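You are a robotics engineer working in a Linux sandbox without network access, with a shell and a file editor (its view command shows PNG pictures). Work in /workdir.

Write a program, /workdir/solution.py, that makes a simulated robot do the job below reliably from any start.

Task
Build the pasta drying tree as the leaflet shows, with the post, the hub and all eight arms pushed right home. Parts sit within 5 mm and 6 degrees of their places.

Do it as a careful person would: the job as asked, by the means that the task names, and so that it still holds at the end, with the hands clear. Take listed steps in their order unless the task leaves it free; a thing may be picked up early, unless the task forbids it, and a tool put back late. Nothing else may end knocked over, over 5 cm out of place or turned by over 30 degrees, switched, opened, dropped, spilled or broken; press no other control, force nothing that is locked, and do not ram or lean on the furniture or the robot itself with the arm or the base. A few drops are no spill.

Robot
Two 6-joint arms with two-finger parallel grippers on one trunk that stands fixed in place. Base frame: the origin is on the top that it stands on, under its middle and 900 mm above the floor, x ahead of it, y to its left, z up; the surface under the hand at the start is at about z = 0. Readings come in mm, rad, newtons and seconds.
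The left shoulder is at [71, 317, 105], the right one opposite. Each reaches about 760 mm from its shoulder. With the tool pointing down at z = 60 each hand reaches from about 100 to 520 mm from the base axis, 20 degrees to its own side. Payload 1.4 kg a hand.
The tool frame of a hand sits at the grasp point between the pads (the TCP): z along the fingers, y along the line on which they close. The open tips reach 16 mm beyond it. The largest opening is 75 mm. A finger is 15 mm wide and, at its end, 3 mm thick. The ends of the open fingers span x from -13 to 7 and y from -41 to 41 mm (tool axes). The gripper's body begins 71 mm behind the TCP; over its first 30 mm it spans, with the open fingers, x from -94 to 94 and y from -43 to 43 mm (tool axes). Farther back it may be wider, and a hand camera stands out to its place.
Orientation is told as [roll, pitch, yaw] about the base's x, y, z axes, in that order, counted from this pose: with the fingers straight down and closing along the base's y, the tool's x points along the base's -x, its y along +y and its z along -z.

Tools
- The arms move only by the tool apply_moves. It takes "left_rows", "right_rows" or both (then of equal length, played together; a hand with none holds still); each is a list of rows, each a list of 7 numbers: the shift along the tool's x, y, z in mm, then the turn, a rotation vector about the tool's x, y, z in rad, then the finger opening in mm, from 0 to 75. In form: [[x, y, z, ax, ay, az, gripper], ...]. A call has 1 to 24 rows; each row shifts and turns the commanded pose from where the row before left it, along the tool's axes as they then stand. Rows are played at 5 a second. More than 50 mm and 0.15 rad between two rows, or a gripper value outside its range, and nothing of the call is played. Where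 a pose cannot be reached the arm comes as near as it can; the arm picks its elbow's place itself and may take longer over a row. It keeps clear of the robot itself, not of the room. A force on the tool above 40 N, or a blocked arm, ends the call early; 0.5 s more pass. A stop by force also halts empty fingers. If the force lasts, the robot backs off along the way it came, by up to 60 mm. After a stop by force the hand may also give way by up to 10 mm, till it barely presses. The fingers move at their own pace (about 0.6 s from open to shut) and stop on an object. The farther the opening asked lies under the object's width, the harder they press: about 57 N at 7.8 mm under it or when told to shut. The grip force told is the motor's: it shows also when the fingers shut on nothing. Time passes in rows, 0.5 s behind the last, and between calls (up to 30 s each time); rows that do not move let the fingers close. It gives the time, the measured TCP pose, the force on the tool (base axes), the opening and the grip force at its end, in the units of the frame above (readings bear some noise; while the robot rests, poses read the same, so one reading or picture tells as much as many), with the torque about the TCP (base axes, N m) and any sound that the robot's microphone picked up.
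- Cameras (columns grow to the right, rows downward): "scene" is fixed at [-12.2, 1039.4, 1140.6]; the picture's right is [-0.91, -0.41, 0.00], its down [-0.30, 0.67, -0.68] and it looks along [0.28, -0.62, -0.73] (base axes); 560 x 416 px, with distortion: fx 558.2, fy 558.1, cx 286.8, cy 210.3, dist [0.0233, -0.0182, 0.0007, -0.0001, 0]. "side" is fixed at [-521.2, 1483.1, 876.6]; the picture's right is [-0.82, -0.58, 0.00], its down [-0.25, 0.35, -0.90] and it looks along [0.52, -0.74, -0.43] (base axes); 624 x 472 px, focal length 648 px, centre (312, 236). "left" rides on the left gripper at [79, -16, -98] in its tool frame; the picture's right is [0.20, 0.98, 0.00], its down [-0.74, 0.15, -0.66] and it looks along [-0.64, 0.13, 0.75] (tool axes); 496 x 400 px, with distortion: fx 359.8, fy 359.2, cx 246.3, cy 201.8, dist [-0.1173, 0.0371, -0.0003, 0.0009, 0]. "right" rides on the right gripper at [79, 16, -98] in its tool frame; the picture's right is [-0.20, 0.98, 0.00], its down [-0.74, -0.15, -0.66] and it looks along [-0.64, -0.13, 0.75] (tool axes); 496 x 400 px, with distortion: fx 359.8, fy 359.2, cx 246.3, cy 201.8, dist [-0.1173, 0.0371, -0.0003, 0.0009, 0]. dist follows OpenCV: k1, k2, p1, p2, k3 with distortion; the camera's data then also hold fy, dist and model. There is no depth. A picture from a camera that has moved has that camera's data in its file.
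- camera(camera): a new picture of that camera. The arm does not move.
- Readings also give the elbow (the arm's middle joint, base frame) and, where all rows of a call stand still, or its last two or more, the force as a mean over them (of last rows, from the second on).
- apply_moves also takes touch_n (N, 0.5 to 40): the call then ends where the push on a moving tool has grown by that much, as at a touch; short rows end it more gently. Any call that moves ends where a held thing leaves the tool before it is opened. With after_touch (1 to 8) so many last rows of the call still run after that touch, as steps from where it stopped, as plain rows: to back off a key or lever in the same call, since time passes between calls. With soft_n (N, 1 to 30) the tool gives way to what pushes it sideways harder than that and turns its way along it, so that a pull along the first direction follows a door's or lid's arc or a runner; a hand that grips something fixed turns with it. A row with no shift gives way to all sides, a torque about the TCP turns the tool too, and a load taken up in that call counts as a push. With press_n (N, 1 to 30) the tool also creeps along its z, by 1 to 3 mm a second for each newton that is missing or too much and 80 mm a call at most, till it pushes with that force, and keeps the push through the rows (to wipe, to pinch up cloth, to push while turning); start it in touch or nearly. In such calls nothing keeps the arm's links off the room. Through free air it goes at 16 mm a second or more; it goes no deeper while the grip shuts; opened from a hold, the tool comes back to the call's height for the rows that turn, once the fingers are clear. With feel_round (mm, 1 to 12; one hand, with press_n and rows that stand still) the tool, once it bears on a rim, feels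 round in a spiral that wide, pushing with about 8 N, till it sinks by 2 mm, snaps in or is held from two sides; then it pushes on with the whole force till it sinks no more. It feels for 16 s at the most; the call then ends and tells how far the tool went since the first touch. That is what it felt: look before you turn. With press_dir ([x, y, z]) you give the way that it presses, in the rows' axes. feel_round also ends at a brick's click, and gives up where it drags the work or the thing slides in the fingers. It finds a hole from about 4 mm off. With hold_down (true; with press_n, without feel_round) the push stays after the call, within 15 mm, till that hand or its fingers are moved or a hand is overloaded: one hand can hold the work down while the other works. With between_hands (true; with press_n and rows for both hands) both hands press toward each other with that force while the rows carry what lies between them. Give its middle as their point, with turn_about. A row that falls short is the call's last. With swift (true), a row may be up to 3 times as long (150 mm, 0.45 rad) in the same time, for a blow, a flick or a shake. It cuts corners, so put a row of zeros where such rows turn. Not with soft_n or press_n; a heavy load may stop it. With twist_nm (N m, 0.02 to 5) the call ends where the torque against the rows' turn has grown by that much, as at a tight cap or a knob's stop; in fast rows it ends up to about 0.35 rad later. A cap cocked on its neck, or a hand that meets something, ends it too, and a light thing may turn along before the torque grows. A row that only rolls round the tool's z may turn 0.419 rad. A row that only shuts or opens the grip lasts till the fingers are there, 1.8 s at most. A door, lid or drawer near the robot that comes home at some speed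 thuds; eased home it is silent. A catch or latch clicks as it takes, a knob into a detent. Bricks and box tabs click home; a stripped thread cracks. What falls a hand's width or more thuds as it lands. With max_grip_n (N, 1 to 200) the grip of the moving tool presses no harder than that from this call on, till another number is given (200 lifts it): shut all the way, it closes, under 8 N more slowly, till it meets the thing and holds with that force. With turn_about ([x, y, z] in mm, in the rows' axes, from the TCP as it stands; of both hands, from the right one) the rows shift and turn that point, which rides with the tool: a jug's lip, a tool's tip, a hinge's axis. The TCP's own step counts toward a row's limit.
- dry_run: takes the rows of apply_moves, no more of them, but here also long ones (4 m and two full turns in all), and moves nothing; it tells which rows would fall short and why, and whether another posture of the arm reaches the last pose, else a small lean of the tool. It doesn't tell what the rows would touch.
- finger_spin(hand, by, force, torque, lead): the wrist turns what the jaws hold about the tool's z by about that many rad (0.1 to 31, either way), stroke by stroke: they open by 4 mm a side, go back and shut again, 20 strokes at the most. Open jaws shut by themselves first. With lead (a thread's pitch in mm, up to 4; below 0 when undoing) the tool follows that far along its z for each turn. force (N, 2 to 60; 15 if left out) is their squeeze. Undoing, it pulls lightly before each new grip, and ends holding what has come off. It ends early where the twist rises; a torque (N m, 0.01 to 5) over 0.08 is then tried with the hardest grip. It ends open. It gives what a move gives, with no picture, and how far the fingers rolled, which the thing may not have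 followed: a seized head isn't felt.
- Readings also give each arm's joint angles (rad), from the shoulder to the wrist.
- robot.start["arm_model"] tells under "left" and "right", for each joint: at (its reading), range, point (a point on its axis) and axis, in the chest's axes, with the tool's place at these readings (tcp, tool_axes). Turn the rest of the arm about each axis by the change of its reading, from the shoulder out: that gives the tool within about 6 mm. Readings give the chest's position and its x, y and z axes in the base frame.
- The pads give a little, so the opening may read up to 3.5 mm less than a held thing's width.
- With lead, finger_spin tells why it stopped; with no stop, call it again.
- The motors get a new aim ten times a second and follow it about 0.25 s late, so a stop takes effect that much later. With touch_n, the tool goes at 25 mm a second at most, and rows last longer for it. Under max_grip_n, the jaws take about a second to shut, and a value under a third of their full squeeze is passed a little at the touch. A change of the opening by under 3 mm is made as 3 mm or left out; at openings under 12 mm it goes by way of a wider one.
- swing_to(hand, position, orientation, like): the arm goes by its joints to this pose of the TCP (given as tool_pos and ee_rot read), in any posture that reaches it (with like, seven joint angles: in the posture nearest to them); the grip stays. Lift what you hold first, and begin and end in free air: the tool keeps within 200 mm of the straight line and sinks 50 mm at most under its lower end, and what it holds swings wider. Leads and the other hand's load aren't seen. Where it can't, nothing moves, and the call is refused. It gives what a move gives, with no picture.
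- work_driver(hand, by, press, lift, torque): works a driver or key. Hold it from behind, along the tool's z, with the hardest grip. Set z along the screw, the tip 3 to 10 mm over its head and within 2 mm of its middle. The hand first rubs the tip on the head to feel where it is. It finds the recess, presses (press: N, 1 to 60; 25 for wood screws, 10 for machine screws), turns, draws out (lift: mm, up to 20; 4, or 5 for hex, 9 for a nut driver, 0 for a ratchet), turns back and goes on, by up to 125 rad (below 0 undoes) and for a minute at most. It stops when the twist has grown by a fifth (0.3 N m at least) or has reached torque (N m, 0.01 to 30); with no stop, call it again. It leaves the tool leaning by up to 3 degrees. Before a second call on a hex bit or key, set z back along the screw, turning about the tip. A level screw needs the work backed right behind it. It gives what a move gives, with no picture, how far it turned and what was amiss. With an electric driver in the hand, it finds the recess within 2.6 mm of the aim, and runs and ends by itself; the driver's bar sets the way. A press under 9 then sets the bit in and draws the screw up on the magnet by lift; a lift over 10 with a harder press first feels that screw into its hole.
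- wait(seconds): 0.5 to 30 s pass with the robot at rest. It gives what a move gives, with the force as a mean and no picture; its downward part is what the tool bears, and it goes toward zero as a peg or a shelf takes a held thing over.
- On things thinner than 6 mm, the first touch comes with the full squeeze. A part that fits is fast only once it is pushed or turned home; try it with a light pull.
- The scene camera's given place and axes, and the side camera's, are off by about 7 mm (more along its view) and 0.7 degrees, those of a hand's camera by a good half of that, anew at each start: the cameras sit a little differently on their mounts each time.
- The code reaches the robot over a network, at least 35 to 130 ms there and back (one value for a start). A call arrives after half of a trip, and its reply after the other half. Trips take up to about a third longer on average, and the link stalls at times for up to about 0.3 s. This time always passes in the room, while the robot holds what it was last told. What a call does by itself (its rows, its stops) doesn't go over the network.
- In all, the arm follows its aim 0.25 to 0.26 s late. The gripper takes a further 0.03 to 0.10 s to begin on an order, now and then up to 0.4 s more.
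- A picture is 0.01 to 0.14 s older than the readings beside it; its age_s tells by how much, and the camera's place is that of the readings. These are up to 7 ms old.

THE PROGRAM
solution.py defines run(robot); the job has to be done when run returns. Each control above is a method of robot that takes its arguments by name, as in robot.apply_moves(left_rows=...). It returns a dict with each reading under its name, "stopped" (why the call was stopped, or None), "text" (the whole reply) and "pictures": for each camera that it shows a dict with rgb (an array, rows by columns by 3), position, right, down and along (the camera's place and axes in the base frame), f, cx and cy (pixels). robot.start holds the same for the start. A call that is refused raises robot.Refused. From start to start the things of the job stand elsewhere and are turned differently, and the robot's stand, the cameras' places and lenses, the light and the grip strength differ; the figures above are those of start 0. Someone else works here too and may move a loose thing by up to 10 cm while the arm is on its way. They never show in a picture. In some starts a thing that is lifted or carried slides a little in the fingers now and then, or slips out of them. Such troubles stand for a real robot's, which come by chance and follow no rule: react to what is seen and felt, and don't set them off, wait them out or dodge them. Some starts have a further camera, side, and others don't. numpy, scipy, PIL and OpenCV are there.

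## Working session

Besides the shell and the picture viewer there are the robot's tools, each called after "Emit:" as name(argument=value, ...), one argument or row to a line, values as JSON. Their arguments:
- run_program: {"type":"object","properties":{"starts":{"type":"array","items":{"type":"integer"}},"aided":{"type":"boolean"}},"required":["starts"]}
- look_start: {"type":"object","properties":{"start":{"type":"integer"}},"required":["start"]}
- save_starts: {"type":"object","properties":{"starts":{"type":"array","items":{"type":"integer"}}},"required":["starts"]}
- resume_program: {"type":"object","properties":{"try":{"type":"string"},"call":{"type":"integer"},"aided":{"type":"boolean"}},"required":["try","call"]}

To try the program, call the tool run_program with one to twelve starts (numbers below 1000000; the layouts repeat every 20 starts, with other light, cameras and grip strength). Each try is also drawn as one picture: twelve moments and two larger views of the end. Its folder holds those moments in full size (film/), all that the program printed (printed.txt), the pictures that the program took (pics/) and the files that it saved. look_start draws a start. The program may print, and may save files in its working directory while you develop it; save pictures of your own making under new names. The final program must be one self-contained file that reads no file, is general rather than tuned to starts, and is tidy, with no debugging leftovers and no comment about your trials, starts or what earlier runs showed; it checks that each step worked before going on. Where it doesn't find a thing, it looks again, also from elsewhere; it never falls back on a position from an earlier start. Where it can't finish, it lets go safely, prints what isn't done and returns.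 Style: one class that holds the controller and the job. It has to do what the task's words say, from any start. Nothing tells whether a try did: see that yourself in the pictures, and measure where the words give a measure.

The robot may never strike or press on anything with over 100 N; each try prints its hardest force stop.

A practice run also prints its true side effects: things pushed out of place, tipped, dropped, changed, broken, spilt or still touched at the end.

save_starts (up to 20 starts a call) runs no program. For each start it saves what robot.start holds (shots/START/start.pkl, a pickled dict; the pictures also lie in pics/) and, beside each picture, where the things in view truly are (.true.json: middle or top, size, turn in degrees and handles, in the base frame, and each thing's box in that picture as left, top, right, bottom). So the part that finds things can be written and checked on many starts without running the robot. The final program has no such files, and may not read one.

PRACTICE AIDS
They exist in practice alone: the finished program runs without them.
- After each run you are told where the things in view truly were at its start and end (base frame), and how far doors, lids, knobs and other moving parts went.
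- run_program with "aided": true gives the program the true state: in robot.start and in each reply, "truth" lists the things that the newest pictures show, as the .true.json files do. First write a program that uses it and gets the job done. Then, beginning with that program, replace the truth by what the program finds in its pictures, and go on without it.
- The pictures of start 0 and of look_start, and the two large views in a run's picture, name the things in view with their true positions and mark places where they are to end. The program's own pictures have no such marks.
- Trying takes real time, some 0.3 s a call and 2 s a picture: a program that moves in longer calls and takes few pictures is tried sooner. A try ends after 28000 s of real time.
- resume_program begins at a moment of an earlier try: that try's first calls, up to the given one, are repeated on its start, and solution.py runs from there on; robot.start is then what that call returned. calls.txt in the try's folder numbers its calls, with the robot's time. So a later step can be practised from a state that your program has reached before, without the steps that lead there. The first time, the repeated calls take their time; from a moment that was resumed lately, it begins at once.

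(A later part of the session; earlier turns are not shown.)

View /workdir/tmp/ends.png

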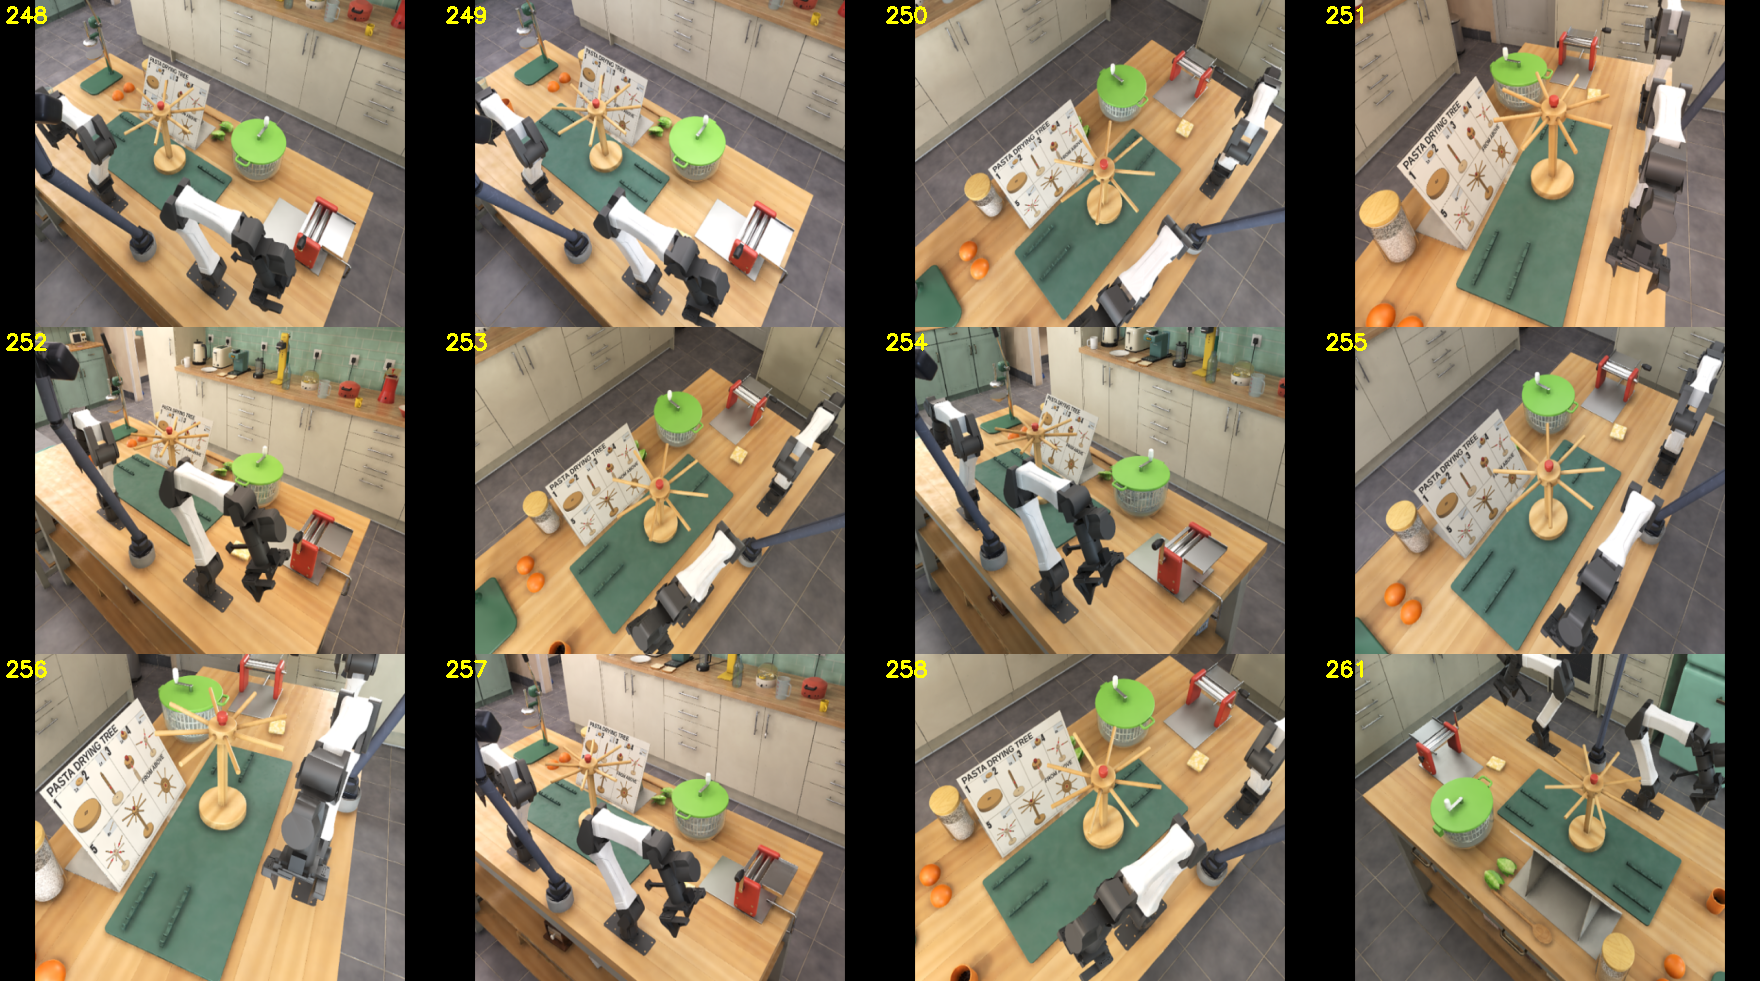

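Emit:
run_program(
  starts=[259,260,262,263,264,265,266,267,272,281,284,293],
  aided=false,
)

```text
start 259: the program ran to its end; ended at 1371 s after 875 calls; force stops 0; side effects: none; picture: runs/055_start259/film.png
truly, at the start (base frame, mm): drying tree post middle [360.0, 70.0, 20.0], turned -90.0 degrees; drying tree hub middle [416.0, 371.0, 38.0], turned -34.0 degrees; drying arm middle [420.0, 444.0, 24.0], turned -90.0 degrees; drying arm middle [420.0, 488.0, 24.0], turned -90.0 degrees; drying arm middle [420.0, 532.0, 24.0], turned -90.0 degrees; drying arm middle [420.0, 576.0, 24.0], turned -90.0 degrees; drying arm middle [420.0, -6.0, 24.0], turned -90.0 degrees; drying arm middle [420.0, -50.0, 24.0], turned -90.0 degrees; drying arm middle [420.0, -94.0, 24.0], turned -90.0 degrees; drying arm middle [420.0, -138.0, 24.0], turned -90.0 degrees; pasta dough piece middle [320.0, -360.0, 8.0], turned 100.0 degrees; bean cup middle [289.0, 799.0, 35.0], turned 120.0 degrees; salad spinner lid middle [658.0, -220.0, 143.0], turned to -0.0 degrees (shut 0.0, open 100.0); spinner basket middle [660.0, -220.0, 57.0], turned to 0.0 degrees (shut 0.0, open 360.0); salad spinner middle [669.0, -220.0, 70.0], turned -90.0 degrees; salad spinner crank middle [707.0, -220.0, 184.0], turned to 0.0 degrees (shut 0.0, open 360.0)
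truly, at the end (base frame, mm): drying tree post middle [383.0, 182.0, 144.0], turned -100.0 degrees; drying tree hub middle [383.0, 182.0, 284.0], turned -99.0 degrees; drying arm middle [466.0, 243.0, 277.0], turned -57.0 degrees; drying arm middle [322.0, 265.0, 277.0], turned -151.0 degrees; drying arm middle [281.0, 198.0, 277.0], turned -91.0 degrees; drying arm middle [400.0, 284.0, 277.0], turned 14.0 degrees; drying arm middle [368.0, 80.0, 277.0], turned -5.0 degrees; drying arm middle [485.0, 164.0, 277.0], turned -123.0 degrees; drying arm middle [299.0, 122.0, 278.0], turned -62.0 degrees; drying arm middle [443.0, 98.0, 277.0], turned 39.0 degrees; pasta dough piece middle [320.0, -360.0, 8.0], turned 100.0 degrees; bean cup middle [289.0, 799.0, 35.0], turned 120.0 degrees; green pastry board middle [365.0, 220.0, 12.0], turned -90.0 degrees
truly, parts that move: salad spinner lid turns from 0 (shut) to 100 (open) degrees: -0 at the start, -0 to -0 on the way, -0 at the end; spinner basket turns from 0 (shut) to 360 (open) degrees: 0 at the start, 0 to 0 on the way, 0 at the end; salad spinner crank turns from 0 (shut) to 360 (open) degrees: 0 at the start, 0 to 0 on the way, 0 at the end; middle bench drawer slides from 0 (shut) to 330 (open) mm: 0 at the start, 0 to 0 on the way, 0 at the end

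start 260: the program ran to its end; ended at 1348 s after 839 calls; force stops 0; side effects: none; picture: runs/055_start260/film.png
truly, at the start (base frame, mm): drying tree post middle [360.0, 70.0, 20.0], turned -90.0 degrees; drying tree hub middle [440.0, 365.0, 38.0], turned -90.0 degrees; drying arm middle [420.0, 444.0, 24.0], turned -90.0 degrees; drying arm middle [420.0, 488.0, 24.0], turned -90.0 degrees; drying arm middle [420.0, 532.0, 24.0], turned -90.0 degrees; drying arm middle [420.0, 576.0, 24.0], turned -90.0 degrees; drying arm middle [420.0, -6.0, 24.0], turned -90.0 degrees; drying arm middle [420.0, -50.0, 24.0], turned -90.0 degrees; drying arm middle [420.0, -94.0, 24.0], turned -90.0 degrees; drying arm middle [420.0, -138.0, 24.0], turned -90.0 degrees; pasta dough piece middle [320.0, -360.0, 8.0], turned 100.0 degrees; salad spinner lid middle [658.0, -220.0, 143.0], turned to -0.0 degrees (shut 0.0, open 100.0); spinner basket middle [660.0, -220.0, 57.0], turned to 0.0 degrees (shut 0.0, open 360.0); salad spinner middle [669.0, -220.0, 70.0], turned -90.0 degrees; bean cup middle [289.0, 799.0, 35.0], turned 120.0 degrees; salad spinner crank middle [707.0, -220.0, 184.0], turned to 0.0 degrees (shut 0.0, open 360.0)
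truly, at the end (base frame, mm): drying tree post middle [363.0, 198.0, 144.0], turned 173.0 degrees; drying tree hub middle [363.0, 198.0, 284.0], turned -97.0 degrees; drying arm middle [261.0, 211.0, 277.0], turned -90.0 degrees; drying arm middle [300.0, 280.0, 277.0], turned -149.0 degrees; drying arm middle [377.0, 300.0, 277.0], turned 16.0 degrees; drying arm middle [444.0, 262.0, 278.0], turned -54.0 degrees; drying arm middle [349.0, 96.0, 277.0], turned -5.0 degrees; drying arm middle [465.0, 186.0, 277.0], turned 107.0 degrees; drying arm middle [427.0, 117.0, 277.0], turned 42.0 degrees; drying arm middle [281.0, 136.0, 278.0], turned -60.0 degrees; pasta dough piece middle [320.0, -360.0, 8.0], turned 100.0 degrees; bean cup middle [289.0, 799.0, 35.0], turned 120.0 degrees
truly, parts that move: salad spinner lid turns from 0 (shut) to 100 (open) degrees: -0 at the start, -0 to -0 on the way, -0 at the end; spinner basket turns from 0 (shut) to 360 (open) degrees: 0 at the start, 0 to 0 on the way, 0 at the end; salad spinner crank turns from 0 (shut) to 360 (open) degrees: 0 at the start, 0 to 0 on the way, 0 at the end

start 262: the program ran to its end; ended at 1526 s after 988 calls; force stops 0; side effects: none; picture: runs/055_start262/film.png
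truly, at the start (base frame, mm): drying tree post middle [360.0, 70.0, 20.0], turned -90.0 degrees; drying tree hub middle [440.0, 365.0, 38.0], turned -90.0 degrees; drying arm middle [420.0, 444.0, 24.0], turned -90.0 degrees; drying arm middle [420.0, 488.0, 24.0], turned -90.0 degrees; drying arm middle [420.0, 532.0, 24.0], turned -90.0 degrees; drying arm middle [420.0, 576.0, 24.0], turned -90.0 degrees; drying arm middle [420.0, -6.0, 24.0], turned -90.0 degrees; drying arm middle [420.0, -50.0, 24.0], turned -90.0 degrees; drying arm middle [420.0, -94.0, 24.0], turned -90.0 degrees; drying arm middle [420.0, -138.0, 24.0], turned -90.0 degrees; pasta dough piece middle [320.0, -360.0, 8.0], turned 100.0 degrees; salad spinner lid middle [658.0, -220.0, 143.0], turned to -0.0 degrees (shut 0.0, open 100.0); spinner basket middle [660.0, -220.0, 57.0], turned to 0.0 degrees (shut 0.0, open 360.0); salad spinner middle [669.0, -220.0, 70.0], turned -90.0 degrees; bean cup middle [289.0, 799.0, 35.0], turned 120.0 degrees; salad spinner crank middle [707.0, -220.0, 184.0], turned to 0.0 degrees (shut 0.0, open 360.0)
truly, at the end (base frame, mm): drying tree post middle [368.0, 192.0, 144.0], turned 81.0 degrees; drying tree hub middle [368.0, 192.0, 284.0], turned -99.0 degrees; drying arm middle [307.0, 274.0, 277.0], turned -151.0 degrees; drying arm middle [266.0, 208.0, 277.0], turned -92.0 degrees; drying arm middle [384.0, 293.0, 277.0], turned 15.0 degrees; drying arm middle [452.0, 252.0, 278.0], turned -57.0 degrees; drying arm middle [352.0, 90.0, 277.0], turned -5.0 degrees; drying arm middle [470.0, 175.0, 277.0], turned -123.0 degrees; drying arm middle [428.0, 108.0, 277.0], turned 39.0 degrees; drying arm middle [285.0, 130.0, 277.0], turned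 -61.0 degrees; pasta dough piece middle [320.0, -360.0, 8.0], turned 100.0 degrees; bean cup middle [289.0, 799.0, 35.0], turned 120.0 degrees
truly, parts that move: salad spinner lid turns from 0 (shut) to 100 (open) degrees: -0 at the start, -0 to -0 on the way, -0 at the end; spinner basket turns from 0 (shut) to 360 (open) degrees: 0 at the start, 0 to 0 on the way, 0 at the end; salad spinner crank turns from 0 (shut) to 360 (open) degrees: 0 at the start, 0 to 0 on the way, 0 at the end

start 263: the program ran to its end; ended at 1562 s after 995 calls; force stops 0; side effects: none; picture: runs/055_start263/film.png
truly, at the start (base frame, mm): drying tree post middle [360.0, 120.0, 20.0], turned -90.0 degrees; drying tree hub middle [387.0, 424.0, 38.0], turned -157.0 degrees; drying arm middle [420.0, 494.0, 24.0], turned -90.0 degrees; drying arm middle [420.0, 538.0, 24.0], turned -90.0 degrees; drying arm middle [420.0, 582.0, 24.0], turned -90.0 degrees; drying arm middle [420.0, 626.0, 24.0], turned -90.0 degrees; drying arm middle [420.0, 44.0, 24.0], turned -90.0 degrees; drying arm middle [420.0, 0.0, 24.0], turned -90.0 degrees; drying arm middle [420.0, -44.0, 24.0], turned -90.0 degrees; drying arm middle [420.0, -88.0, 24.0], turned -90.0 degrees; pasta dough piece middle [320.0, -310.0, 8.0], turned 100.0 degrees; salad spinner lid middle [658.0, -170.0, 143.0], turned to -0.0 degrees (shut 0.0, open 100.0); spinner basket middle [660.0, -170.0, 57.0], turned to 0.0 degrees (shut 0.0, open 360.0); salad spinner middle [669.0, -170.0, 70.0], turned -90.0 degrees; salad spinner crank middle [707.0, -170.0, 184.0], turned to 0.0 degrees (shut 0.0, open 360.0); bean cup middle [289.0, 849.0, 35.0], turned 120.0 degrees
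truly, at the end (base frame, mm): drying tree post middle [378.0, 186.0, 144.0], turned 171.0 degrees; drying tree hub middle [378.0, 185.0, 284.0], turned 172.0 degrees; drying arm middle [460.0, 248.0, 277.0], turned -56.0 degrees; drying arm middle [316.0, 268.0, 277.0], turned -151.0 degrees; drying arm middle [295.0, 124.0, 277.0], turned -50.0 degrees; drying arm middle [276.0, 201.0, 277.0], turned -91.0 degrees; drying arm middle [393.0, 287.0, 277.0], turned 15.0 degrees; drying arm middle [362.0, 84.0, 278.0], turned -5.0 degrees; drying arm middle [480.0, 169.0, 277.0], turned -123.0 degrees; drying arm middle [440.0, 103.0, 277.0], turned 40.0 degrees; pasta dough piece middle [320.0, -310.0, 8.0], turned 100.0 degrees; bean cup middle [289.0, 849.0, 35.0], turned 120.0 degrees; green pastry board middle [365.0, 270.0, 12.0], turned -90.0 degrees
truly, parts that move: salad spinner lid turns from 0 (shut) to 100 (open) degrees: -0 at the start, -0 to -0 on the way, -0 at the end; spinner basket turns from 0 (shut) to 360 (open) degrees: 0 at the start, 0 to 0 on the way, 0 at the end; salad spinner crank turns from 0 (shut) to 360 (open) degrees: 0 at the start, 0 to 0 on the way, 0 at the end

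start 264: the program ran to its end; ended at 1547 s after 946 calls; force stops 0; side effects: none; picture: runs/055_start264/film.png
truly, at the start (base frame, mm): drying tree post middle [360.0, 70.0, 20.0], turned -90.0 degrees; drying tree hub middle [468.0, 355.0, 38.0], turned 105.0 degrees; drying arm middle [420.0, 444.0, 24.0], turned -90.0 degrees; drying arm middle [420.0, 488.0, 24.0], turned -90.0 degrees; drying arm middle [420.0, 532.0, 24.0], turned -90.0 degrees; drying arm middle [420.0, 576.0, 24.0], turned -90.0 degrees; drying arm middle [420.0, -6.0, 24.0], turned -90.0 degrees; drying arm middle [420.0, -50.0, 24.0], turned -90.0 degrees; drying arm middle [420.0, -94.0, 24.0], turned -90.0 degrees; drying arm middle [420.0, -138.0, 24.0], turned -90.0 degrees; pasta dough piece middle [320.0, -360.0, 8.0], turned 100.0 degrees; bean cup middle [289.0, 799.0, 35.0], turned 120.0 degrees; salad spinner lid middle [658.0, -220.0, 143.0], turned to -0.0 degrees (shut 0.0, open 100.0); spinner basket middle [660.0, -220.0, 57.0], turned to 0.0 degrees (shut 0.0, open 360.0); salad spinner middle [669.0, -220.0, 70.0], turned -90.0 degrees; salad spinner crank middle [707.0, -220.0, 184.0], turned to 0.0 degrees (shut 0.0, open 360.0)
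truly, at the end (base frame, mm): drying tree post middle [378.0, 186.0, 144.0], turned 171.0 degrees; drying tree hub middle [378.0, 185.0, 284.0], turned 171.0 degrees; drying arm middle [461.0, 246.0, 277.0], turned -57.0 degrees; drying arm middle [317.0, 269.0, 277.0], turned -151.0 degrees; drying arm middle [395.0, 287.0, 277.0], turned 15.0 degrees; drying arm middle [276.0, 202.0, 277.0], turned -96.0 degrees; drying arm middle [361.0, 84.0, 277.0], turned -6.0 degrees; drying arm middle [480.0, 168.0, 277.0], turned -123.0 degrees; drying arm middle [294.0, 126.0, 278.0], turned -62.0 degrees; drying arm middle [438.0, 101.0, 277.0], turned 39.0 degrees; pasta dough piece middle [320.0, -360.0, 8.0], turned 100.0 degrees; bean cup middle [289.0, 799.0, 35.0], turned 120.0 degrees; green pastry board middle [365.0, 220.0, 12.0], turned -90.0 degrees; drying tree foot middle [378.0, 186.0, 21.0], turned -99.0 degrees
truly, parts that move: salad spinner lid turns from 0 (shut) to 100 (open) degrees: -0 at the start, -0 to -0 on the way, -0 at the end; spinner basket turns from 0 (shut) to 360 (open) degrees: 0 at the start, 0 to 0 on the way, 0 at the end; salad spinner crank turns from 0 (shut) to 360 (open) degrees: 0 at the start, 0 to 0 on the way, 0 at the end
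Setback: the move was stopped: stopped in row 5 (left hand): the held thing left the tool; the commanded pose is now the measured one.

start 265: the program ran to its end; ended at 1523 s after 898 calls; force stops 0; side effects: none; picture: runs/055_start265/film.png
truly, at the start (base frame, mm): drying tree post middle [360.0, 70.0, 20.0], turned -90.0 degrees; drying tree hub middle [473.0, 323.0, 38.0], turned 41.0 degrees; drying arm middle [420.0, 444.0, 24.0], turned -90.0 degrees; drying arm middle [420.0, 488.0, 24.0], turned -90.0 degrees; drying arm middle [420.0, 532.0, 24.0], turned -90.0 degrees; drying arm middle [420.0, 576.0, 24.0], turned -90.0 degrees; drying arm middle [420.0, -6.0, 24.0], turned -90.0 degrees; drying arm middle [420.0, -50.0, 24.0], turned -90.0 degrees; drying arm middle [420.0, -94.0, 24.0], turned -90.0 degrees; drying arm middle [420.0, -138.0, 24.0], turned -90.0 degrees; pasta dough piece middle [320.0, -360.0, 8.0], turned 100.0 degrees; bean cup middle [289.0, 799.0, 35.0], turned 120.0 degrees; salad spinner lid middle [658.0, -220.0, 143.0], turned to -0.0 degrees (shut 0.0, open 100.0); spinner basket middle [660.0, -220.0, 57.0], turned to 0.0 degrees (shut 0.0, open 360.0); salad spinner middle [669.0, -220.0, 70.0], turned -90.0 degrees; salad spinner crank middle [707.0, -220.0, 184.0], turned to 0.0 degrees (shut 0.0, open 360.0)
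truly, at the end (base frame, mm): drying tree post middle [384.0, 183.0, 144.0], turned -98.0 degrees; drying tree hub middle [384.0, 183.0, 284.0], turned 81.0 degrees; drying arm middle [466.0, 245.0, 277.0], turned -57.0 degrees; drying arm middle [399.0, 285.0, 277.0], turned 15.0 degrees; drying arm middle [282.0, 199.0, 277.0], turned -96.0 degrees; drying arm middle [323.0, 266.0, 278.0], turned -151.0 degrees; drying arm middle [367.0, 81.0, 277.0], turned -6.0 degrees; drying arm middle [486.0, 168.0, 277.0], turned 105.0 degrees; drying arm middle [444.0, 100.0, 277.0], turned 39.0 degrees; drying arm middle [301.0, 121.0, 277.0], turned -60.0 degrees; pasta dough piece middle [320.0, -360.0, 8.0], turned 100.0 degrees; bean cup middle [289.0, 799.0, 35.0], turned 120.0 degrees; green pastry board middle [365.0, 220.0, 12.0], turned -90.0 degrees
truly, parts that move: salad spinner lid turns from 0 (shut) to 100 (open) degrees: -0 at the start, -0 to -0 on the way, -0 at the end; spinner basket turns from 0 (shut) to 360 (open) degrees: 0 at the start, 0 to 0 on the way, 0 at the end; salad spinner crank turns from 0 (shut) to 360 (open) degrees: 0 at the start, 0 to 0 on the way, 0 at the end

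start 266: the program ran to its end; ended at 1787 s after 1093 calls; force stops 0; side effects: none; picture: runs/055_start266/film.png
truly, at the start (base frame, mm): drying tree post middle [360.0, 20.0, 20.0], turned -90.0 degrees; drying tree hub middle [440.0, 315.0, 38.0], turned -90.0 degrees; drying arm middle [420.0, 394.0, 24.0], turned -90.0 degrees; drying arm middle [420.0, 438.0, 24.0], turned -90.0 degrees; drying arm middle [420.0, 482.0, 24.0], turned -90.0 degrees; drying arm middle [420.0, 526.0, 24.0], turned -90.0 degrees; drying arm middle [420.0, -56.0, 24.0], turned -90.0 degrees; drying arm middle [420.0, -100.0, 24.0], turned -90.0 degrees; drying arm middle [420.0, -144.0, 24.0], turned -90.0 degrees; drying arm middle [420.0, -188.0, 24.0], turned -90.0 degrees; green pastry board middle [365.0, 170.0, 12.0], turned -90.0 degrees; drying tree foot middle [325.0, 170.0, 21.0], turned -90.0 degrees; pasta dough piece middle [320.0, -410.0, 8.0], turned 100.0 degrees; drying tree leaflet middle [640.0, 250.0, 133.0], turned -90.0 degrees; salad spinner lid middle [658.0, -270.0, 143.0], turned to -0.0 degrees (shut 0.0, open 100.0); spinner basket middle [660.0, -270.0, 57.0], turned to 0.0 degrees (shut 0.0, open 360.0)
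truly, at the end (base frame, mm): drying tree post middle [352.0, 151.0, 144.0], turned -9.0 degrees; drying tree hub middle [352.0, 151.0, 284.0], turned -98.0 degrees; drying arm middle [290.0, 234.0, 277.0], turned -150.0 degrees; drying arm middle [250.0, 167.0, 277.0], turned -92.0 degrees; drying arm middle [368.0, 253.0, 277.0], turned 15.0 degrees; drying arm middle [436.0, 212.0, 278.0], turned -57.0 degrees; drying arm middle [336.0, 49.0, 277.0], turned -5.0 degrees; drying arm middle [454.0, 137.0, 277.0], turned 106.0 degrees; drying arm middle [415.0, 69.0, 277.0], turned 41.0 degrees; drying arm middle [269.0, 90.0, 277.0], turned -57.0 degrees; pasta dough piece middle [320.0, -410.0, 8.0], turned 100.0 degrees; bean cup middle [289.0, 749.0, 35.0], turned 120.0 degrees
truly, parts that move: salad spinner lid turns from 0 (shut) to 100 (open) degrees: -0 at the start, -0 to -0 on the way, -0 at the end; spinner basket turns from 0 (shut) to 360 (open) degrees: 0 at the start, 0 to 0 on the way, 0 at the end; salad spinner crank turns from 0 (shut) to 360 (open) degrees: 0 at the start, 0 to 0 on the way, 0 at the end

start 267: the program ran to its end; ended at 1393 s after 900 calls; force stops 0; side effects: none; picture: runs/055_start267/film.png
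truly, at the start (base frame, mm): drying tree post middle [360.0, 70.0, 20.0], turned -90.0 degrees; drying tree hub middle [474.0, 349.0, 38.0], turned -21.0 degrees; drying arm middle [420.0, 444.0, 24.0], turned -90.0 degrees; drying arm middle [420.0, 488.0, 24.0], turned -90.0 degrees; drying arm middle [420.0, 532.0, 24.0], turned -90.0 degrees; drying arm middle [420.0, 576.0, 24.0], turned -90.0 degrees; drying arm middle [420.0, -6.0, 24.0], turned -90.0 degrees; drying arm middle [420.0, -50.0, 24.0], turned -90.0 degrees; drying arm middle [420.0, -94.0, 24.0], turned -90.0 degrees; drying arm middle [420.0, -138.0, 24.0], turned -90.0 degrees; pasta dough piece middle [320.0, -360.0, 8.0], turned 100.0 degrees; salad spinner lid middle [658.0, -220.0, 143.0], turned to -0.0 degrees (shut 0.0, open 100.0); spinner basket middle [660.0, -220.0, 57.0], turned to 0.0 degrees (shut 0.0, open 360.0); salad spinner middle [669.0, -220.0, 70.0], turned -90.0 degrees; bean cup middle [289.0, 799.0, 35.0], turned 120.0 degrees; salad spinner crank middle [707.0, -220.0, 184.0], turned to 0.0 degrees (shut 0.0, open 360.0)
truly, at the end (base frame, mm): drying tree post middle [385.0, 192.0, 144.0], turned -100.0 degrees; drying tree hub middle [385.0, 192.0, 284.0], turned -10.0 degrees; drying arm middle [469.0, 251.0, 277.0], turned -58.0 degrees; drying arm middle [326.0, 276.0, 277.0], turned -153.0 degrees; drying arm middle [284.0, 211.0, 277.0], turned -93.0 degrees; drying arm middle [404.0, 293.0, 277.0], turned 13.0 degrees; drying arm middle [366.0, 90.0, 278.0], turned -7.0 degrees; drying arm middle [486.0, 173.0, 277.0], turned -124.0 degrees; drying arm middle [300.0, 133.0, 277.0], turned -63.0 degrees; drying arm middle [444.0, 107.0, 277.0],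 turned 39.0 degrees; pasta dough piece middle [320.0, -360.0, 8.0], turned 100.0 degrees; green pastry board middle [365.0, 220.0, 12.0], turned -90.0 degrees
truly, parts that move: salad spinner lid turns from 0 (shut) to 100 (open) degrees: -0 at the start, -0 to -0 on the way, -0 at the end; spinner basket turns from 0 (shut) to 360 (open) degrees: 0 at the start, 0 to 0 on the way, 0 at the end; salad spinner crank turns from 0 (shut) to 360 (open) degrees: 0 at the start, 0 to 0 on the way, 0 at the end; west bench drawer slides from 0 (shut) to 330 (open) mm: 0 at the start, 0 to 0 on the way, 0 at the end; middle bench drawer slides from 0 (shut) to 330 (open) mm: 0 at the start, 0 to 0 on the way, 0 at the end

start 272: the program ran to its end; ended at 1565 s after 968 calls; force stops 0; side effects: none; picture: runs/055_start272/film.png
truly, at the start (base frame, mm): drying tree post middle [310.0, 120.0, 20.0], turned -90.0 degrees; drying tree hub middle [390.0, 415.0, 38.0], turned -90.0 degrees; drying arm middle [370.0, 494.0, 24.0], turned -90.0 degrees; drying arm middle [370.0, 538.0, 24.0], turned -90.0 degrees; drying arm middle [370.0, 582.0, 24.0], turned -90.0 degrees; drying arm middle [370.0, 626.0, 24.0], turned -90.0 degrees; drying arm middle [370.0, 44.0, 24.0], turned -90.0 degrees; drying arm middle [370.0, 0.0, 24.0], turned -90.0 degrees; drying arm middle [370.0, -44.0, 24.0], turned -90.0 degrees; drying arm middle [370.0, -88.0, 24.0], turned -90.0 degrees; pasta dough piece middle [270.0, -310.0, 8.0], turned 100.0 degrees; salad spinner lid middle [608.0, -170.0, 143.0], turned to -0.0 degrees (shut 0.0, open 100.0); bean cup middle [239.0, 849.0, 35.0], turned 120.0 degrees; spinner basket middle [610.0, -170.0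, 57.0], turned to 0.0 degrees (shut 0.0, open 360.0); salad spinner middle [619.0, -170.0, 70.0], turned -90.0 degrees; salad spinner crank middle [657.0, -170.0, 184.0], turned to 0.0 degrees (shut 0.0, open 360.0)
truly, at the end (base frame, mm): drying tree post middle [367.0, 187.0, 144.0], turned 170.0 degrees; drying tree hub middle [367.0, 187.0, 284.0], turned -100.0 degrees; drying arm middle [384.0, 289.0, 277.0], turned -12.0 degrees; drying arm middle [266.0, 204.0, 277.0], turned -98.0 degrees; drying arm middle [306.0, 270.0, 278.0], turned -151.0 degrees; drying arm middle [452.0, 246.0, 278.0], turned -59.0 degrees; drying arm middle [469.0, 170.0, 277.0], turned -106.0 degrees; drying arm middle [351.0, 85.0, 277.0], turned -6.0 degrees; drying arm middle [284.0, 126.0, 277.0], turned -61.0 degrees; drying arm middle [427.0, 102.0, 277.0], turned 38.0 degrees; pasta dough piece middle [270.0, -310.0, 8.0], turned 100.0 degrees; green pastry board middle [315.0, 270.0, 12.0], turned -90.0 degrees; bean cup middle [239.0, 849.0, 35.0], turned 120.0 degrees; drying tree foot middle [367.0, 187.0, 21.0], turned -100.0 degrees
truly, parts that move: salad spinner lid turns from 0 (shut) to 100 (open) degrees: -0 at the start, -0 to -0 on the way, -0 at the end; spinner basket turns from 0 (shut) to 360 (open) degrees: 0 at the start, 0 to 0 on the way, 0 at the end; salad spinner crank turns from 0 (shut) to 360 (open) degrees: 0 at the start, 0 to 0 on the way, 0 at the end

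start 281: the program ran to its end; ended at 1571 s after 1027 calls; force stops 0; side effects: none; picture: runs/055_start281/film.png
truly, at the start (base frame, mm): drying tree post middle [360.0, 20.0, 20.0], turned -90.0 degrees; drying tree hub middle [485.0, 276.0, 38.0], turned 10.0 degrees; drying arm middle [420.0, 394.0, 24.0], turned -90.0 degrees; drying arm middle [420.0, 438.0, 24.0], turned -90.0 degrees; drying arm middle [420.0, 482.0, 24.0], turned -90.0 degrees; drying arm middle [420.0, 526.0, 24.0], turned -90.0 degrees; drying arm middle [420.0, -56.0, 24.0], turned -90.0 degrees; drying arm middle [420.0, -100.0, 24.0], turned -90.0 degrees; drying arm middle [420.0, -144.0, 24.0], turned -90.0 degrees; drying arm middle [420.0, -188.0, 24.0], turned -90.0 degrees; green pastry board middle [365.0, 170.0, 12.0], turned -90.0 degrees; drying tree foot middle [325.0, 170.0, 21.0], turned -90.0 degrees; pasta dough piece middle [320.0, -410.0, 8.0], turned 100.0 degrees; drying tree leaflet middle [640.0, 250.0, 133.0], turned -90.0 degrees; salad spinner lid middle [658.0, -270.0, 143.0], turned to -0.0 degrees (shut 0.0, open 100.0); spinner basket middle [660.0, -270.0, 57.0], turned to 0.0 degrees (shut 0.0, open 360.0)
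truly, at the end (base frame, mm): drying tree post middle [363.0, 174.0, 144.0], turned 0.0 degrees; drying tree hub middle [363.0, 175.0, 284.0], turned 0.0 degrees; drying arm middle [260.0, 174.0, 277.0], turned -86.0 degrees; drying arm middle [363.0, 278.0, 277.0], turned 24.0 degrees; drying arm middle [291.0, 248.0, 277.0], turned -143.0 degrees; drying arm middle [437.0, 248.0, 278.0], turned -48.0 degrees; drying arm middle [435.0, 101.0, 277.0], turned -128.0 degrees; drying arm middle [290.0, 102.0, 278.0], turned -53.0 degrees; drying arm middle [466.0, 174.0, 277.0], turned 114.0 degrees; drying arm middle [361.0, 72.0, 277.0], turned 23.0 degrees; pasta dough piece middle [320.0, -410.0, 8.0], turned 100.0 degrees; bean cup middle [289.0, 749.0, 35.0], turned 120.0 degrees
truly, parts that move: salad spinner lid turns from 0 (shut) to 100 (open) degrees: -0 at the start, -0 to -0 on the way, -0 at the end; spinner basket turns from 0 (shut) to 360 (open) degrees: 0 at the start, 0 to 0 on the way, 0 at the end; salad spinner crank turns from 0 (shut) to 360 (open) degrees: 0 at the start, 0 to 0 on the way, 0 at the end; middle bench drawer slides from 0 (shut) to 330 (open) mm: 0 at the start, 0 to 0 on the way, 0 at the end

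start 284: the program ran to its end; ended at 1650 s after 1046 calls; force stops 0; side effects: none; picture: runs/055_start284/film.png
truly, at the start (base frame, mm): drying tree post middle [360.0, 70.0, 20.0], turned -90.0 degrees; drying tree hub middle [468.0, 355.0, 38.0], turned 105.0 degrees; drying arm middle [420.0, 444.0, 24.0], turned -90.0 degrees; drying arm middle [420.0, 488.0, 24.0], turned -90.0 degrees; drying arm middle [420.0, 532.0, 24.0], turned -90.0 degrees; drying arm middle [420.0, 576.0, 24.0], turned -90.0 degrees; drying arm middle [420.0, -6.0, 24.0], turned -90.0 degrees; drying arm middle [420.0, -50.0, 24.0], turned -90.0 degrees; drying arm middle [420.0, -94.0, 24.0], turned -90.0 degrees; drying arm middle [420.0, -138.0, 24.0], turned -90.0 degrees; pasta dough piece middle [320.0, -360.0, 8.0], turned 100.0 degrees; bean cup middle [289.0, 799.0, 35.0], turned 120.0 degrees; salad spinner lid middle [658.0, -220.0, 143.0], turned to -0.0 degrees (shut 0.0, open 100.0); spinner basket middle [660.0, -220.0, 57.0], turned to 0.0 degrees (shut 0.0, open 360.0); salad spinner middle [669.0, -220.0, 70.0], turned -90.0 degrees; salad spinner crank middle [707.0, -220.0, 184.0], turned to 0.0 degrees (shut 0.0, open 360.0)
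truly, at the end (base frame, mm): drying tree post middle [384.0, 193.0, 144.0], turned -100.0 degrees; drying tree hub middle [384.0, 193.0, 284.0], turned 170.0 degrees; drying arm middle [468.0, 252.0, 277.0], turned -58.0 degrees; drying arm middle [325.0, 277.0, 277.0], turned -152.0 degrees; drying arm middle [282.0, 212.0, 277.0], turned -98.0 degrees; drying arm middle [403.0, 294.0, 277.0], turned 13.0 degrees; drying arm middle [366.0, 91.0, 277.0], turned -7.0 degrees; drying arm middle [485.0, 173.0, 277.0], turned -125.0 degrees; drying arm middle [299.0, 134.0, 277.0], turned -62.0 degrees; drying arm middle [444.0, 108.0, 277.0], turned 39.0 degrees; pasta dough piece middle [320.0, -360.0, 8.0], turned 100.0 degrees; bean cup middle [289.0, 799.0, 35.0], turned 120.0 degrees; green pastry board middle [365.0, 220.0, 12.0], turned -90.0 degrees; drying tree foot middle [384.0, 193.0, 21.0], turned -100.0 degrees
truly, parts that move: salad spinner lid turns from 0 (shut) to 100 (open) degrees: -0 at the start, -0 to -0 on the way, -0 at the end; spinner basket turns from 0 (shut) to 360 (open) degrees: 0 at the start, 0 to 0 on the way, 0 at the end; salad spinner crank turns from 0 (shut) to 360 (open) degrees: 0 at the start, 0 to 0 on the way, 0 at the end
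Setback: the move was stopped: stopped in row 6 (left hand): the held thing left the tool; the commanded pose is now the measured one.

start 293: the program ran to its end; ended at 1546 s after 947 calls; force stops 0; side effects: none; picture: runs/055_start293/film.png
truly, at the start (base frame, mm): drying tree post middle [360.0, 70.0, 20.0], turned -90.0 degrees; drying tree hub middle [463.0, 324.0, 38.0], turned 91.0 degrees; drying arm middle [420.0, 444.0, 24.0], turned -90.0 degrees; drying arm middle [420.0, 488.0, 24.0], turned -90.0 degrees; drying arm middle [420.0, 532.0, 24.0], turned -90.0 degrees; drying arm middle [420.0, 576.0, 24.0], turned -90.0 degrees; drying arm middle [420.0, -6.0, 24.0], turned -90.0 degrees; drying arm middle [420.0, -50.0, 24.0], turned -90.0 degrees; drying arm middle [420.0, -94.0, 24.0], turned -90.0 degrees; drying arm middle [420.0, -138.0, 24.0], turned -90.0 degrees; pasta dough piece middle [320.0, -360.0, 8.0], turned 100.0 degrees; salad spinner lid middle [658.0, -220.0, 143.0], turned to -0.0 degrees (shut 0.0, open 100.0); spinner basket middle [660.0, -220.0, 57.0], turned to 0.0 degrees (shut 0.0, open 360.0); salad spinner middle [669.0, -220.0, 70.0], turned -90.0 degrees; bean cup middle [289.0, 799.0, 35.0], turned 120.0 degrees; salad spinner crank middle [707.0, -220.0, 184.0], turned to 0.0 degrees (shut 0.0, open 360.0)
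truly, at the end (base frame, mm): drying tree post middle [374.0, 193.0, 144.0], turned -99.0 degrees; drying tree hub middle [374.0, 192.0, 284.0], turned 81.0 degrees; drying arm middle [457.0, 253.0, 277.0], turned -57.0 degrees; drying arm middle [313.0, 276.0, 277.0], turned -151.0 degrees; drying arm middle [272.0, 210.0, 277.0], turned -92.0 degrees; drying arm middle [391.0, 294.0, 277.0], turned 14.0 degrees; drying arm middle [357.0, 91.0, 277.0], turned -6.0 degrees; drying arm middle [476.0, 177.0, 277.0], turned -122.0 degrees; drying arm middle [290.0, 132.0, 277.0], turned -62.0 degrees; drying arm middle [433.0, 108.0, 277.0], turned 38.0 degrees; pasta dough piece middle [320.0, -360.0, 8.0], turned 100.0 degrees; bean cup middle [289.0, 799.0, 35.0], turned 120.0 degrees; green pastry board middle [365.0, 220.0, 12.0], turned -90.0 degrees
truly, parts that move: salad spinner lid turns from 0 (shut) to 100 (open) degrees: -0 at the start, -0 to -0 on the way, -0 at the end; spinner basket turns from 0 (shut) to 360 (open) degrees: 0 at the start, 0 to 0 on the way, 0 at the end; salad spinner crank turns from 0 (shut) to 360 (open) degrees: 0 at the start, 0 to 0 on the way, 0 at the end; mill hopper turns from 0 (shut) to 90 (open) degrees: 0 at the start, 0 to 0 on the way, 0 at the end
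Setback: the post has been moved.
```

```bash
cd /workdir/tmp && cat > m055.py <<'EOF'
import numpy as np
def meas(n,h,y,R):
    d=np.array(R,float)-h; r=np.hypot(d[:,0],d[:,1]); az=(np.degrees(np.arctan2(d[:,1],d[:,0]))-y+22.5)%45-22.5
    side=np.radians(az)*r; off=np.sqrt((r-102.39)**2+side**2+(d[:,2]+2.83)**2)
    print(n,len(R),'r %.1f-%.1f'%(r.min(),r.max()),' '.join('%+.1f'%s for s in side),'worst %.2f mm  %.1f deg'%(off.max(),np.degrees(off.max()/75)))
meas(259,[383,182,284],-99,[[466,243,277],[322,265,277],[281,198,277],[400,284,277],[368,80,277],[485,164,277],[299,122,278],[443,98,277]])
meas(260,[363,198,284],-97,[[261,211,277],[300,280,277],[377,300,277],[444,262,278],[349,96,277],[465,186,277],[427,117,277],[281,136,278]])
meas(262,[368,192,284],-99,[[307,274,277],[266,208,277],[384,293,277],[452,252,278],[352,90,277],[470,175,277],[428,108,277],[285,130,277]])
meas(263,[378,185,284],172,[[460,248,277],[316,268,277],[295,124,277],[276,201,277],[393,287,277],[362,84,278],[480,169,277],[440,103,277]])
meas(264,[378,185,284],171,[[461,246,277],[317,269,277],[395,287,277],[276,202,277],[361,84,277],[480,168,277],[294,126,278],[438,101,277]])
meas(265,[384,183,284],81,[[466,245,277],[399,285,277],[282,199,277],[323,266,278],[367,81,277],[486,168,277],[444,100,277],[301,121,277]])
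meas(266,[352,151,284],-98,[[290,234,277],[250,167,277],[368,253,277],[436,212,278],[336,49,277],[454,137,277],[415,69,277],[269,90,277]])
meas(267,[385,192,284],-10,[[469,251,277],[326,276,277],[284,211,277],[404,293,277],[366,90,278],[486,173,277],[300,133,277],[444,107,277]])
meas(272,[367,187,284],-100,[[384,289,277],[266,204,277],[306,270,278],[452,246,278],[469,170,277],[351,85,277],[284,126,277],[427,102,277]])
meas(281,[363,175,284],0,[[260,174,277],[363,278,277],[291,248,277],[437,248,278],[435,101,277],[290,102,278],[466,174,277],[361,72,277]])
meas(284,[384,193,284],170,[[468,252,277],[325,277,277],[282,212,277],[403,294,277],[366,91,277],[485,173,277],[299,134,277],[444,108,277]])
meas(293,[374,192,284],81,[[457,253,277],[313,276,277],[272,210,277],[391,294,277],[357,91,277],[476,177,277],[290,132,277],[433,108,277]])
EOF
python m055.py; cd ..; grep . runs/055_start*/printed.txt | cut -c1-160; cmp solution.py dev/final_v6.py && cmp solution.py runs/055_start293/solution.py && cmp solution.py runs/054_start248/solution.py && echo "same file as tested"
grep -nE "open\(|pickle|truth|self\.tell|imwrite|^import|^from|^class " solution.py
for s in 264 284; do echo $s; grep -B3 -m1 wait runs/055_start$s/calls.txt; done
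python - <<'EOF'
import cv2,glob,numpy as np
ims=[]
for d in sorted(glob.glob('/workdir/runs/055_start*')):
    f=sorted(glob.glob(d+'/film/*.png'))[-1]; im=cv2.resize(cv2.imread(f),(440,327),interpolation=cv2.INTER_AREA)
    cv2.putText(im,d[-3:],(5,22),0,.7,(0,255,255),2); ims.append(im)
cv2.imwrite('/workdir/tmp/ends.png',np.vstack([np.hstack(ims[k:k+4]) for k in (0,4,8)]))
EOF
```

```text
259 8 r 103.0-103.6 +0.6 +0.6 +0.2 -0.8 +1.1 -1.8 -0.8 -0.8 worst 4.70 mm  3.6 deg
260 8 r 102.7-103.4 -0.5 -0.8 -1.5 +0.6 -1.5 +0.5 +0.6 -1.6 worst 4.46 mm  3.4 deg
262 8 r 102.2-103.6 +1.2 +0.2 -0.0 -0.8 +0.2 -0.8 -0.8 +1.4 worst 4.55 mm  3.5 deg
263 8 r 102.3-103.6 +1.0 -0.4 -1.2 -1.6 -0.7 -1.8 -1.6 +0.2 worst 4.57 mm  3.5 deg
264 8 r 102.4-103.8 +0.6 -0.0 -0.8 -0.8 -1.0 -0.8 -1.6 -0.8 worst 4.41 mm  3.4 deg
265 8 r 102.4-103.6 +2.0 +1.1 +0.2 +0.6 -0.8 +1.1 -0.2 +1.4 worst 4.63 mm  3.5 deg
266 8 r 103.0-103.8 -0.4 -1.6 -1.6 -1.8 -1.6 +0.3 +1.0 -1.2 worst 4.57 mm  3.5 deg
267 8 r 102.6-103.8 +0.1 +0.1 -1.2 -1.2 -1.0 -1.2 -0.4 -0.4 worst 4.35 mm  3.3 deg
272 8 r 102.4-104.0 +1.0 +0.8 +2.4 -0.4 +1.0 +2.0 +2.4 +0.4 worst 4.83 mm  3.7 deg
281 8 r 102.5-103.9 +1.0 +0.0 -0.7 -0.7 -1.4 +0.0 -1.0 -2.0 worst 4.67 mm  3.6 deg
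284 8 r 102.6-104.0 +0.1 +0.1 -1.0 -1.2 -0.0 -2.2 -0.4 +0.4 worst 4.73 mm  3.6 deg
293 8 r 102.4-103.8 +0.6 -0.0 -1.8 -0.8 -1.0 +1.1 -0.8 -1.6 worst 4.70 mm  3.6 deg
runs/055_start264/printed.txt:Setback: the move was stopped: stopped in row 5 (left hand): the held thing left the tool; the commanded pose is now the measured 
runs/055_start284/printed.txt:Setback: the move was stopped: stopped in row 6 (left hand): the held thing left the tool; the commanded pose is now the measured 
runs/055_start293/printed.txt:Setback: the post has been moved.
same file as tested
8:import re
9:from types import SimpleNamespace
11:import cv2
12:import numpy as np
13:from numpy import pi, radians
14:from numpy.linalg import inv, norm
15:from scipy.optimize import linear_sum_assignment
16:from scipy.spatial.transform import Rotation
189:class TreeBuilder:
264
53 82.7 s camera
54 85.5 s dry_run
55 86.9 s apply_moves
56 88.5 s wait
284
124 181.6 s apply_moves
125 181.7 s dry_run
126 183.2 s apply_moves
127 184.8 s wait
```

View /workdir/tmp/ends.png

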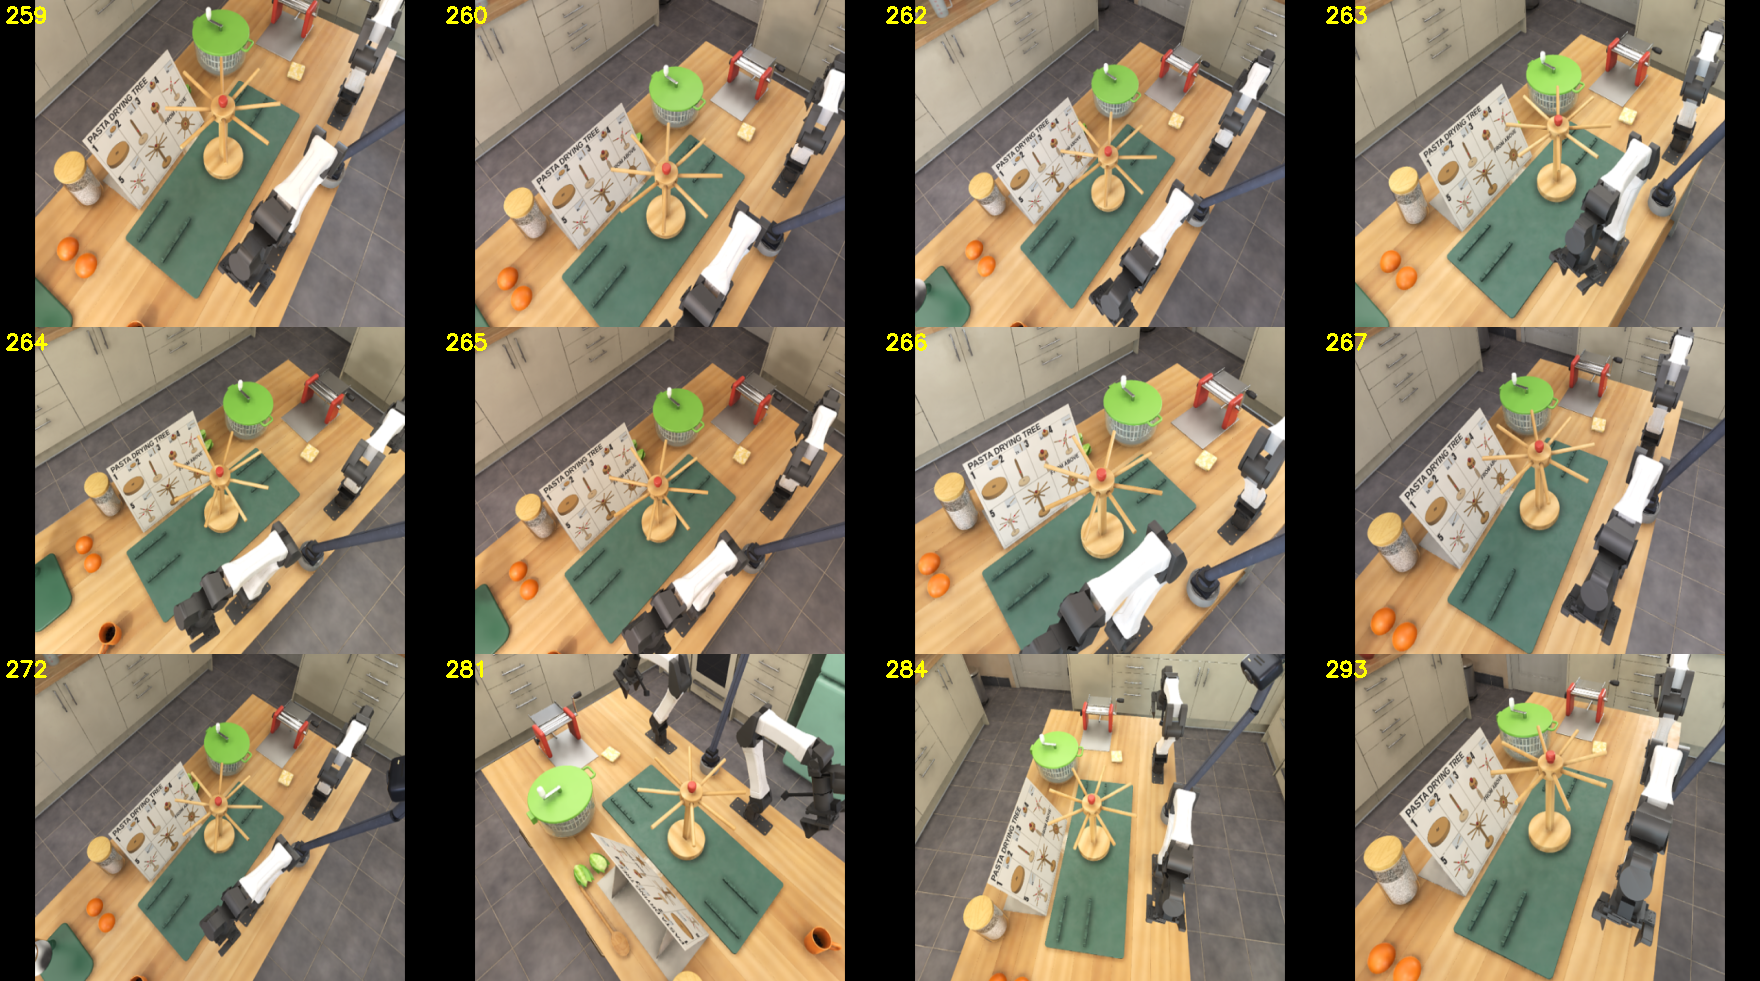

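```bash
cd /workdir && cmp solution.py dev/final_v6.py && echo "identical to tested version" && python3 -c "import ast;t=ast.parse(open('solution.py').read());print('classes:',[n.name for n in t.body if isinstance(n,ast.ClassDef)]);print('has run:',any(isinstance(n,ast.FunctionDef) and n.name=='run' for n in t.body))" && (grep -nE "open\(|pickle|truth|imwrite|imread|np\.load|np\.save" solution.py || echo "no file access or truth use") && wc -l solution.py
```

```text
identical to tested version
classes: ['TreeBuilder']
has run: True
no file access or truth use
1859 solution.py
```

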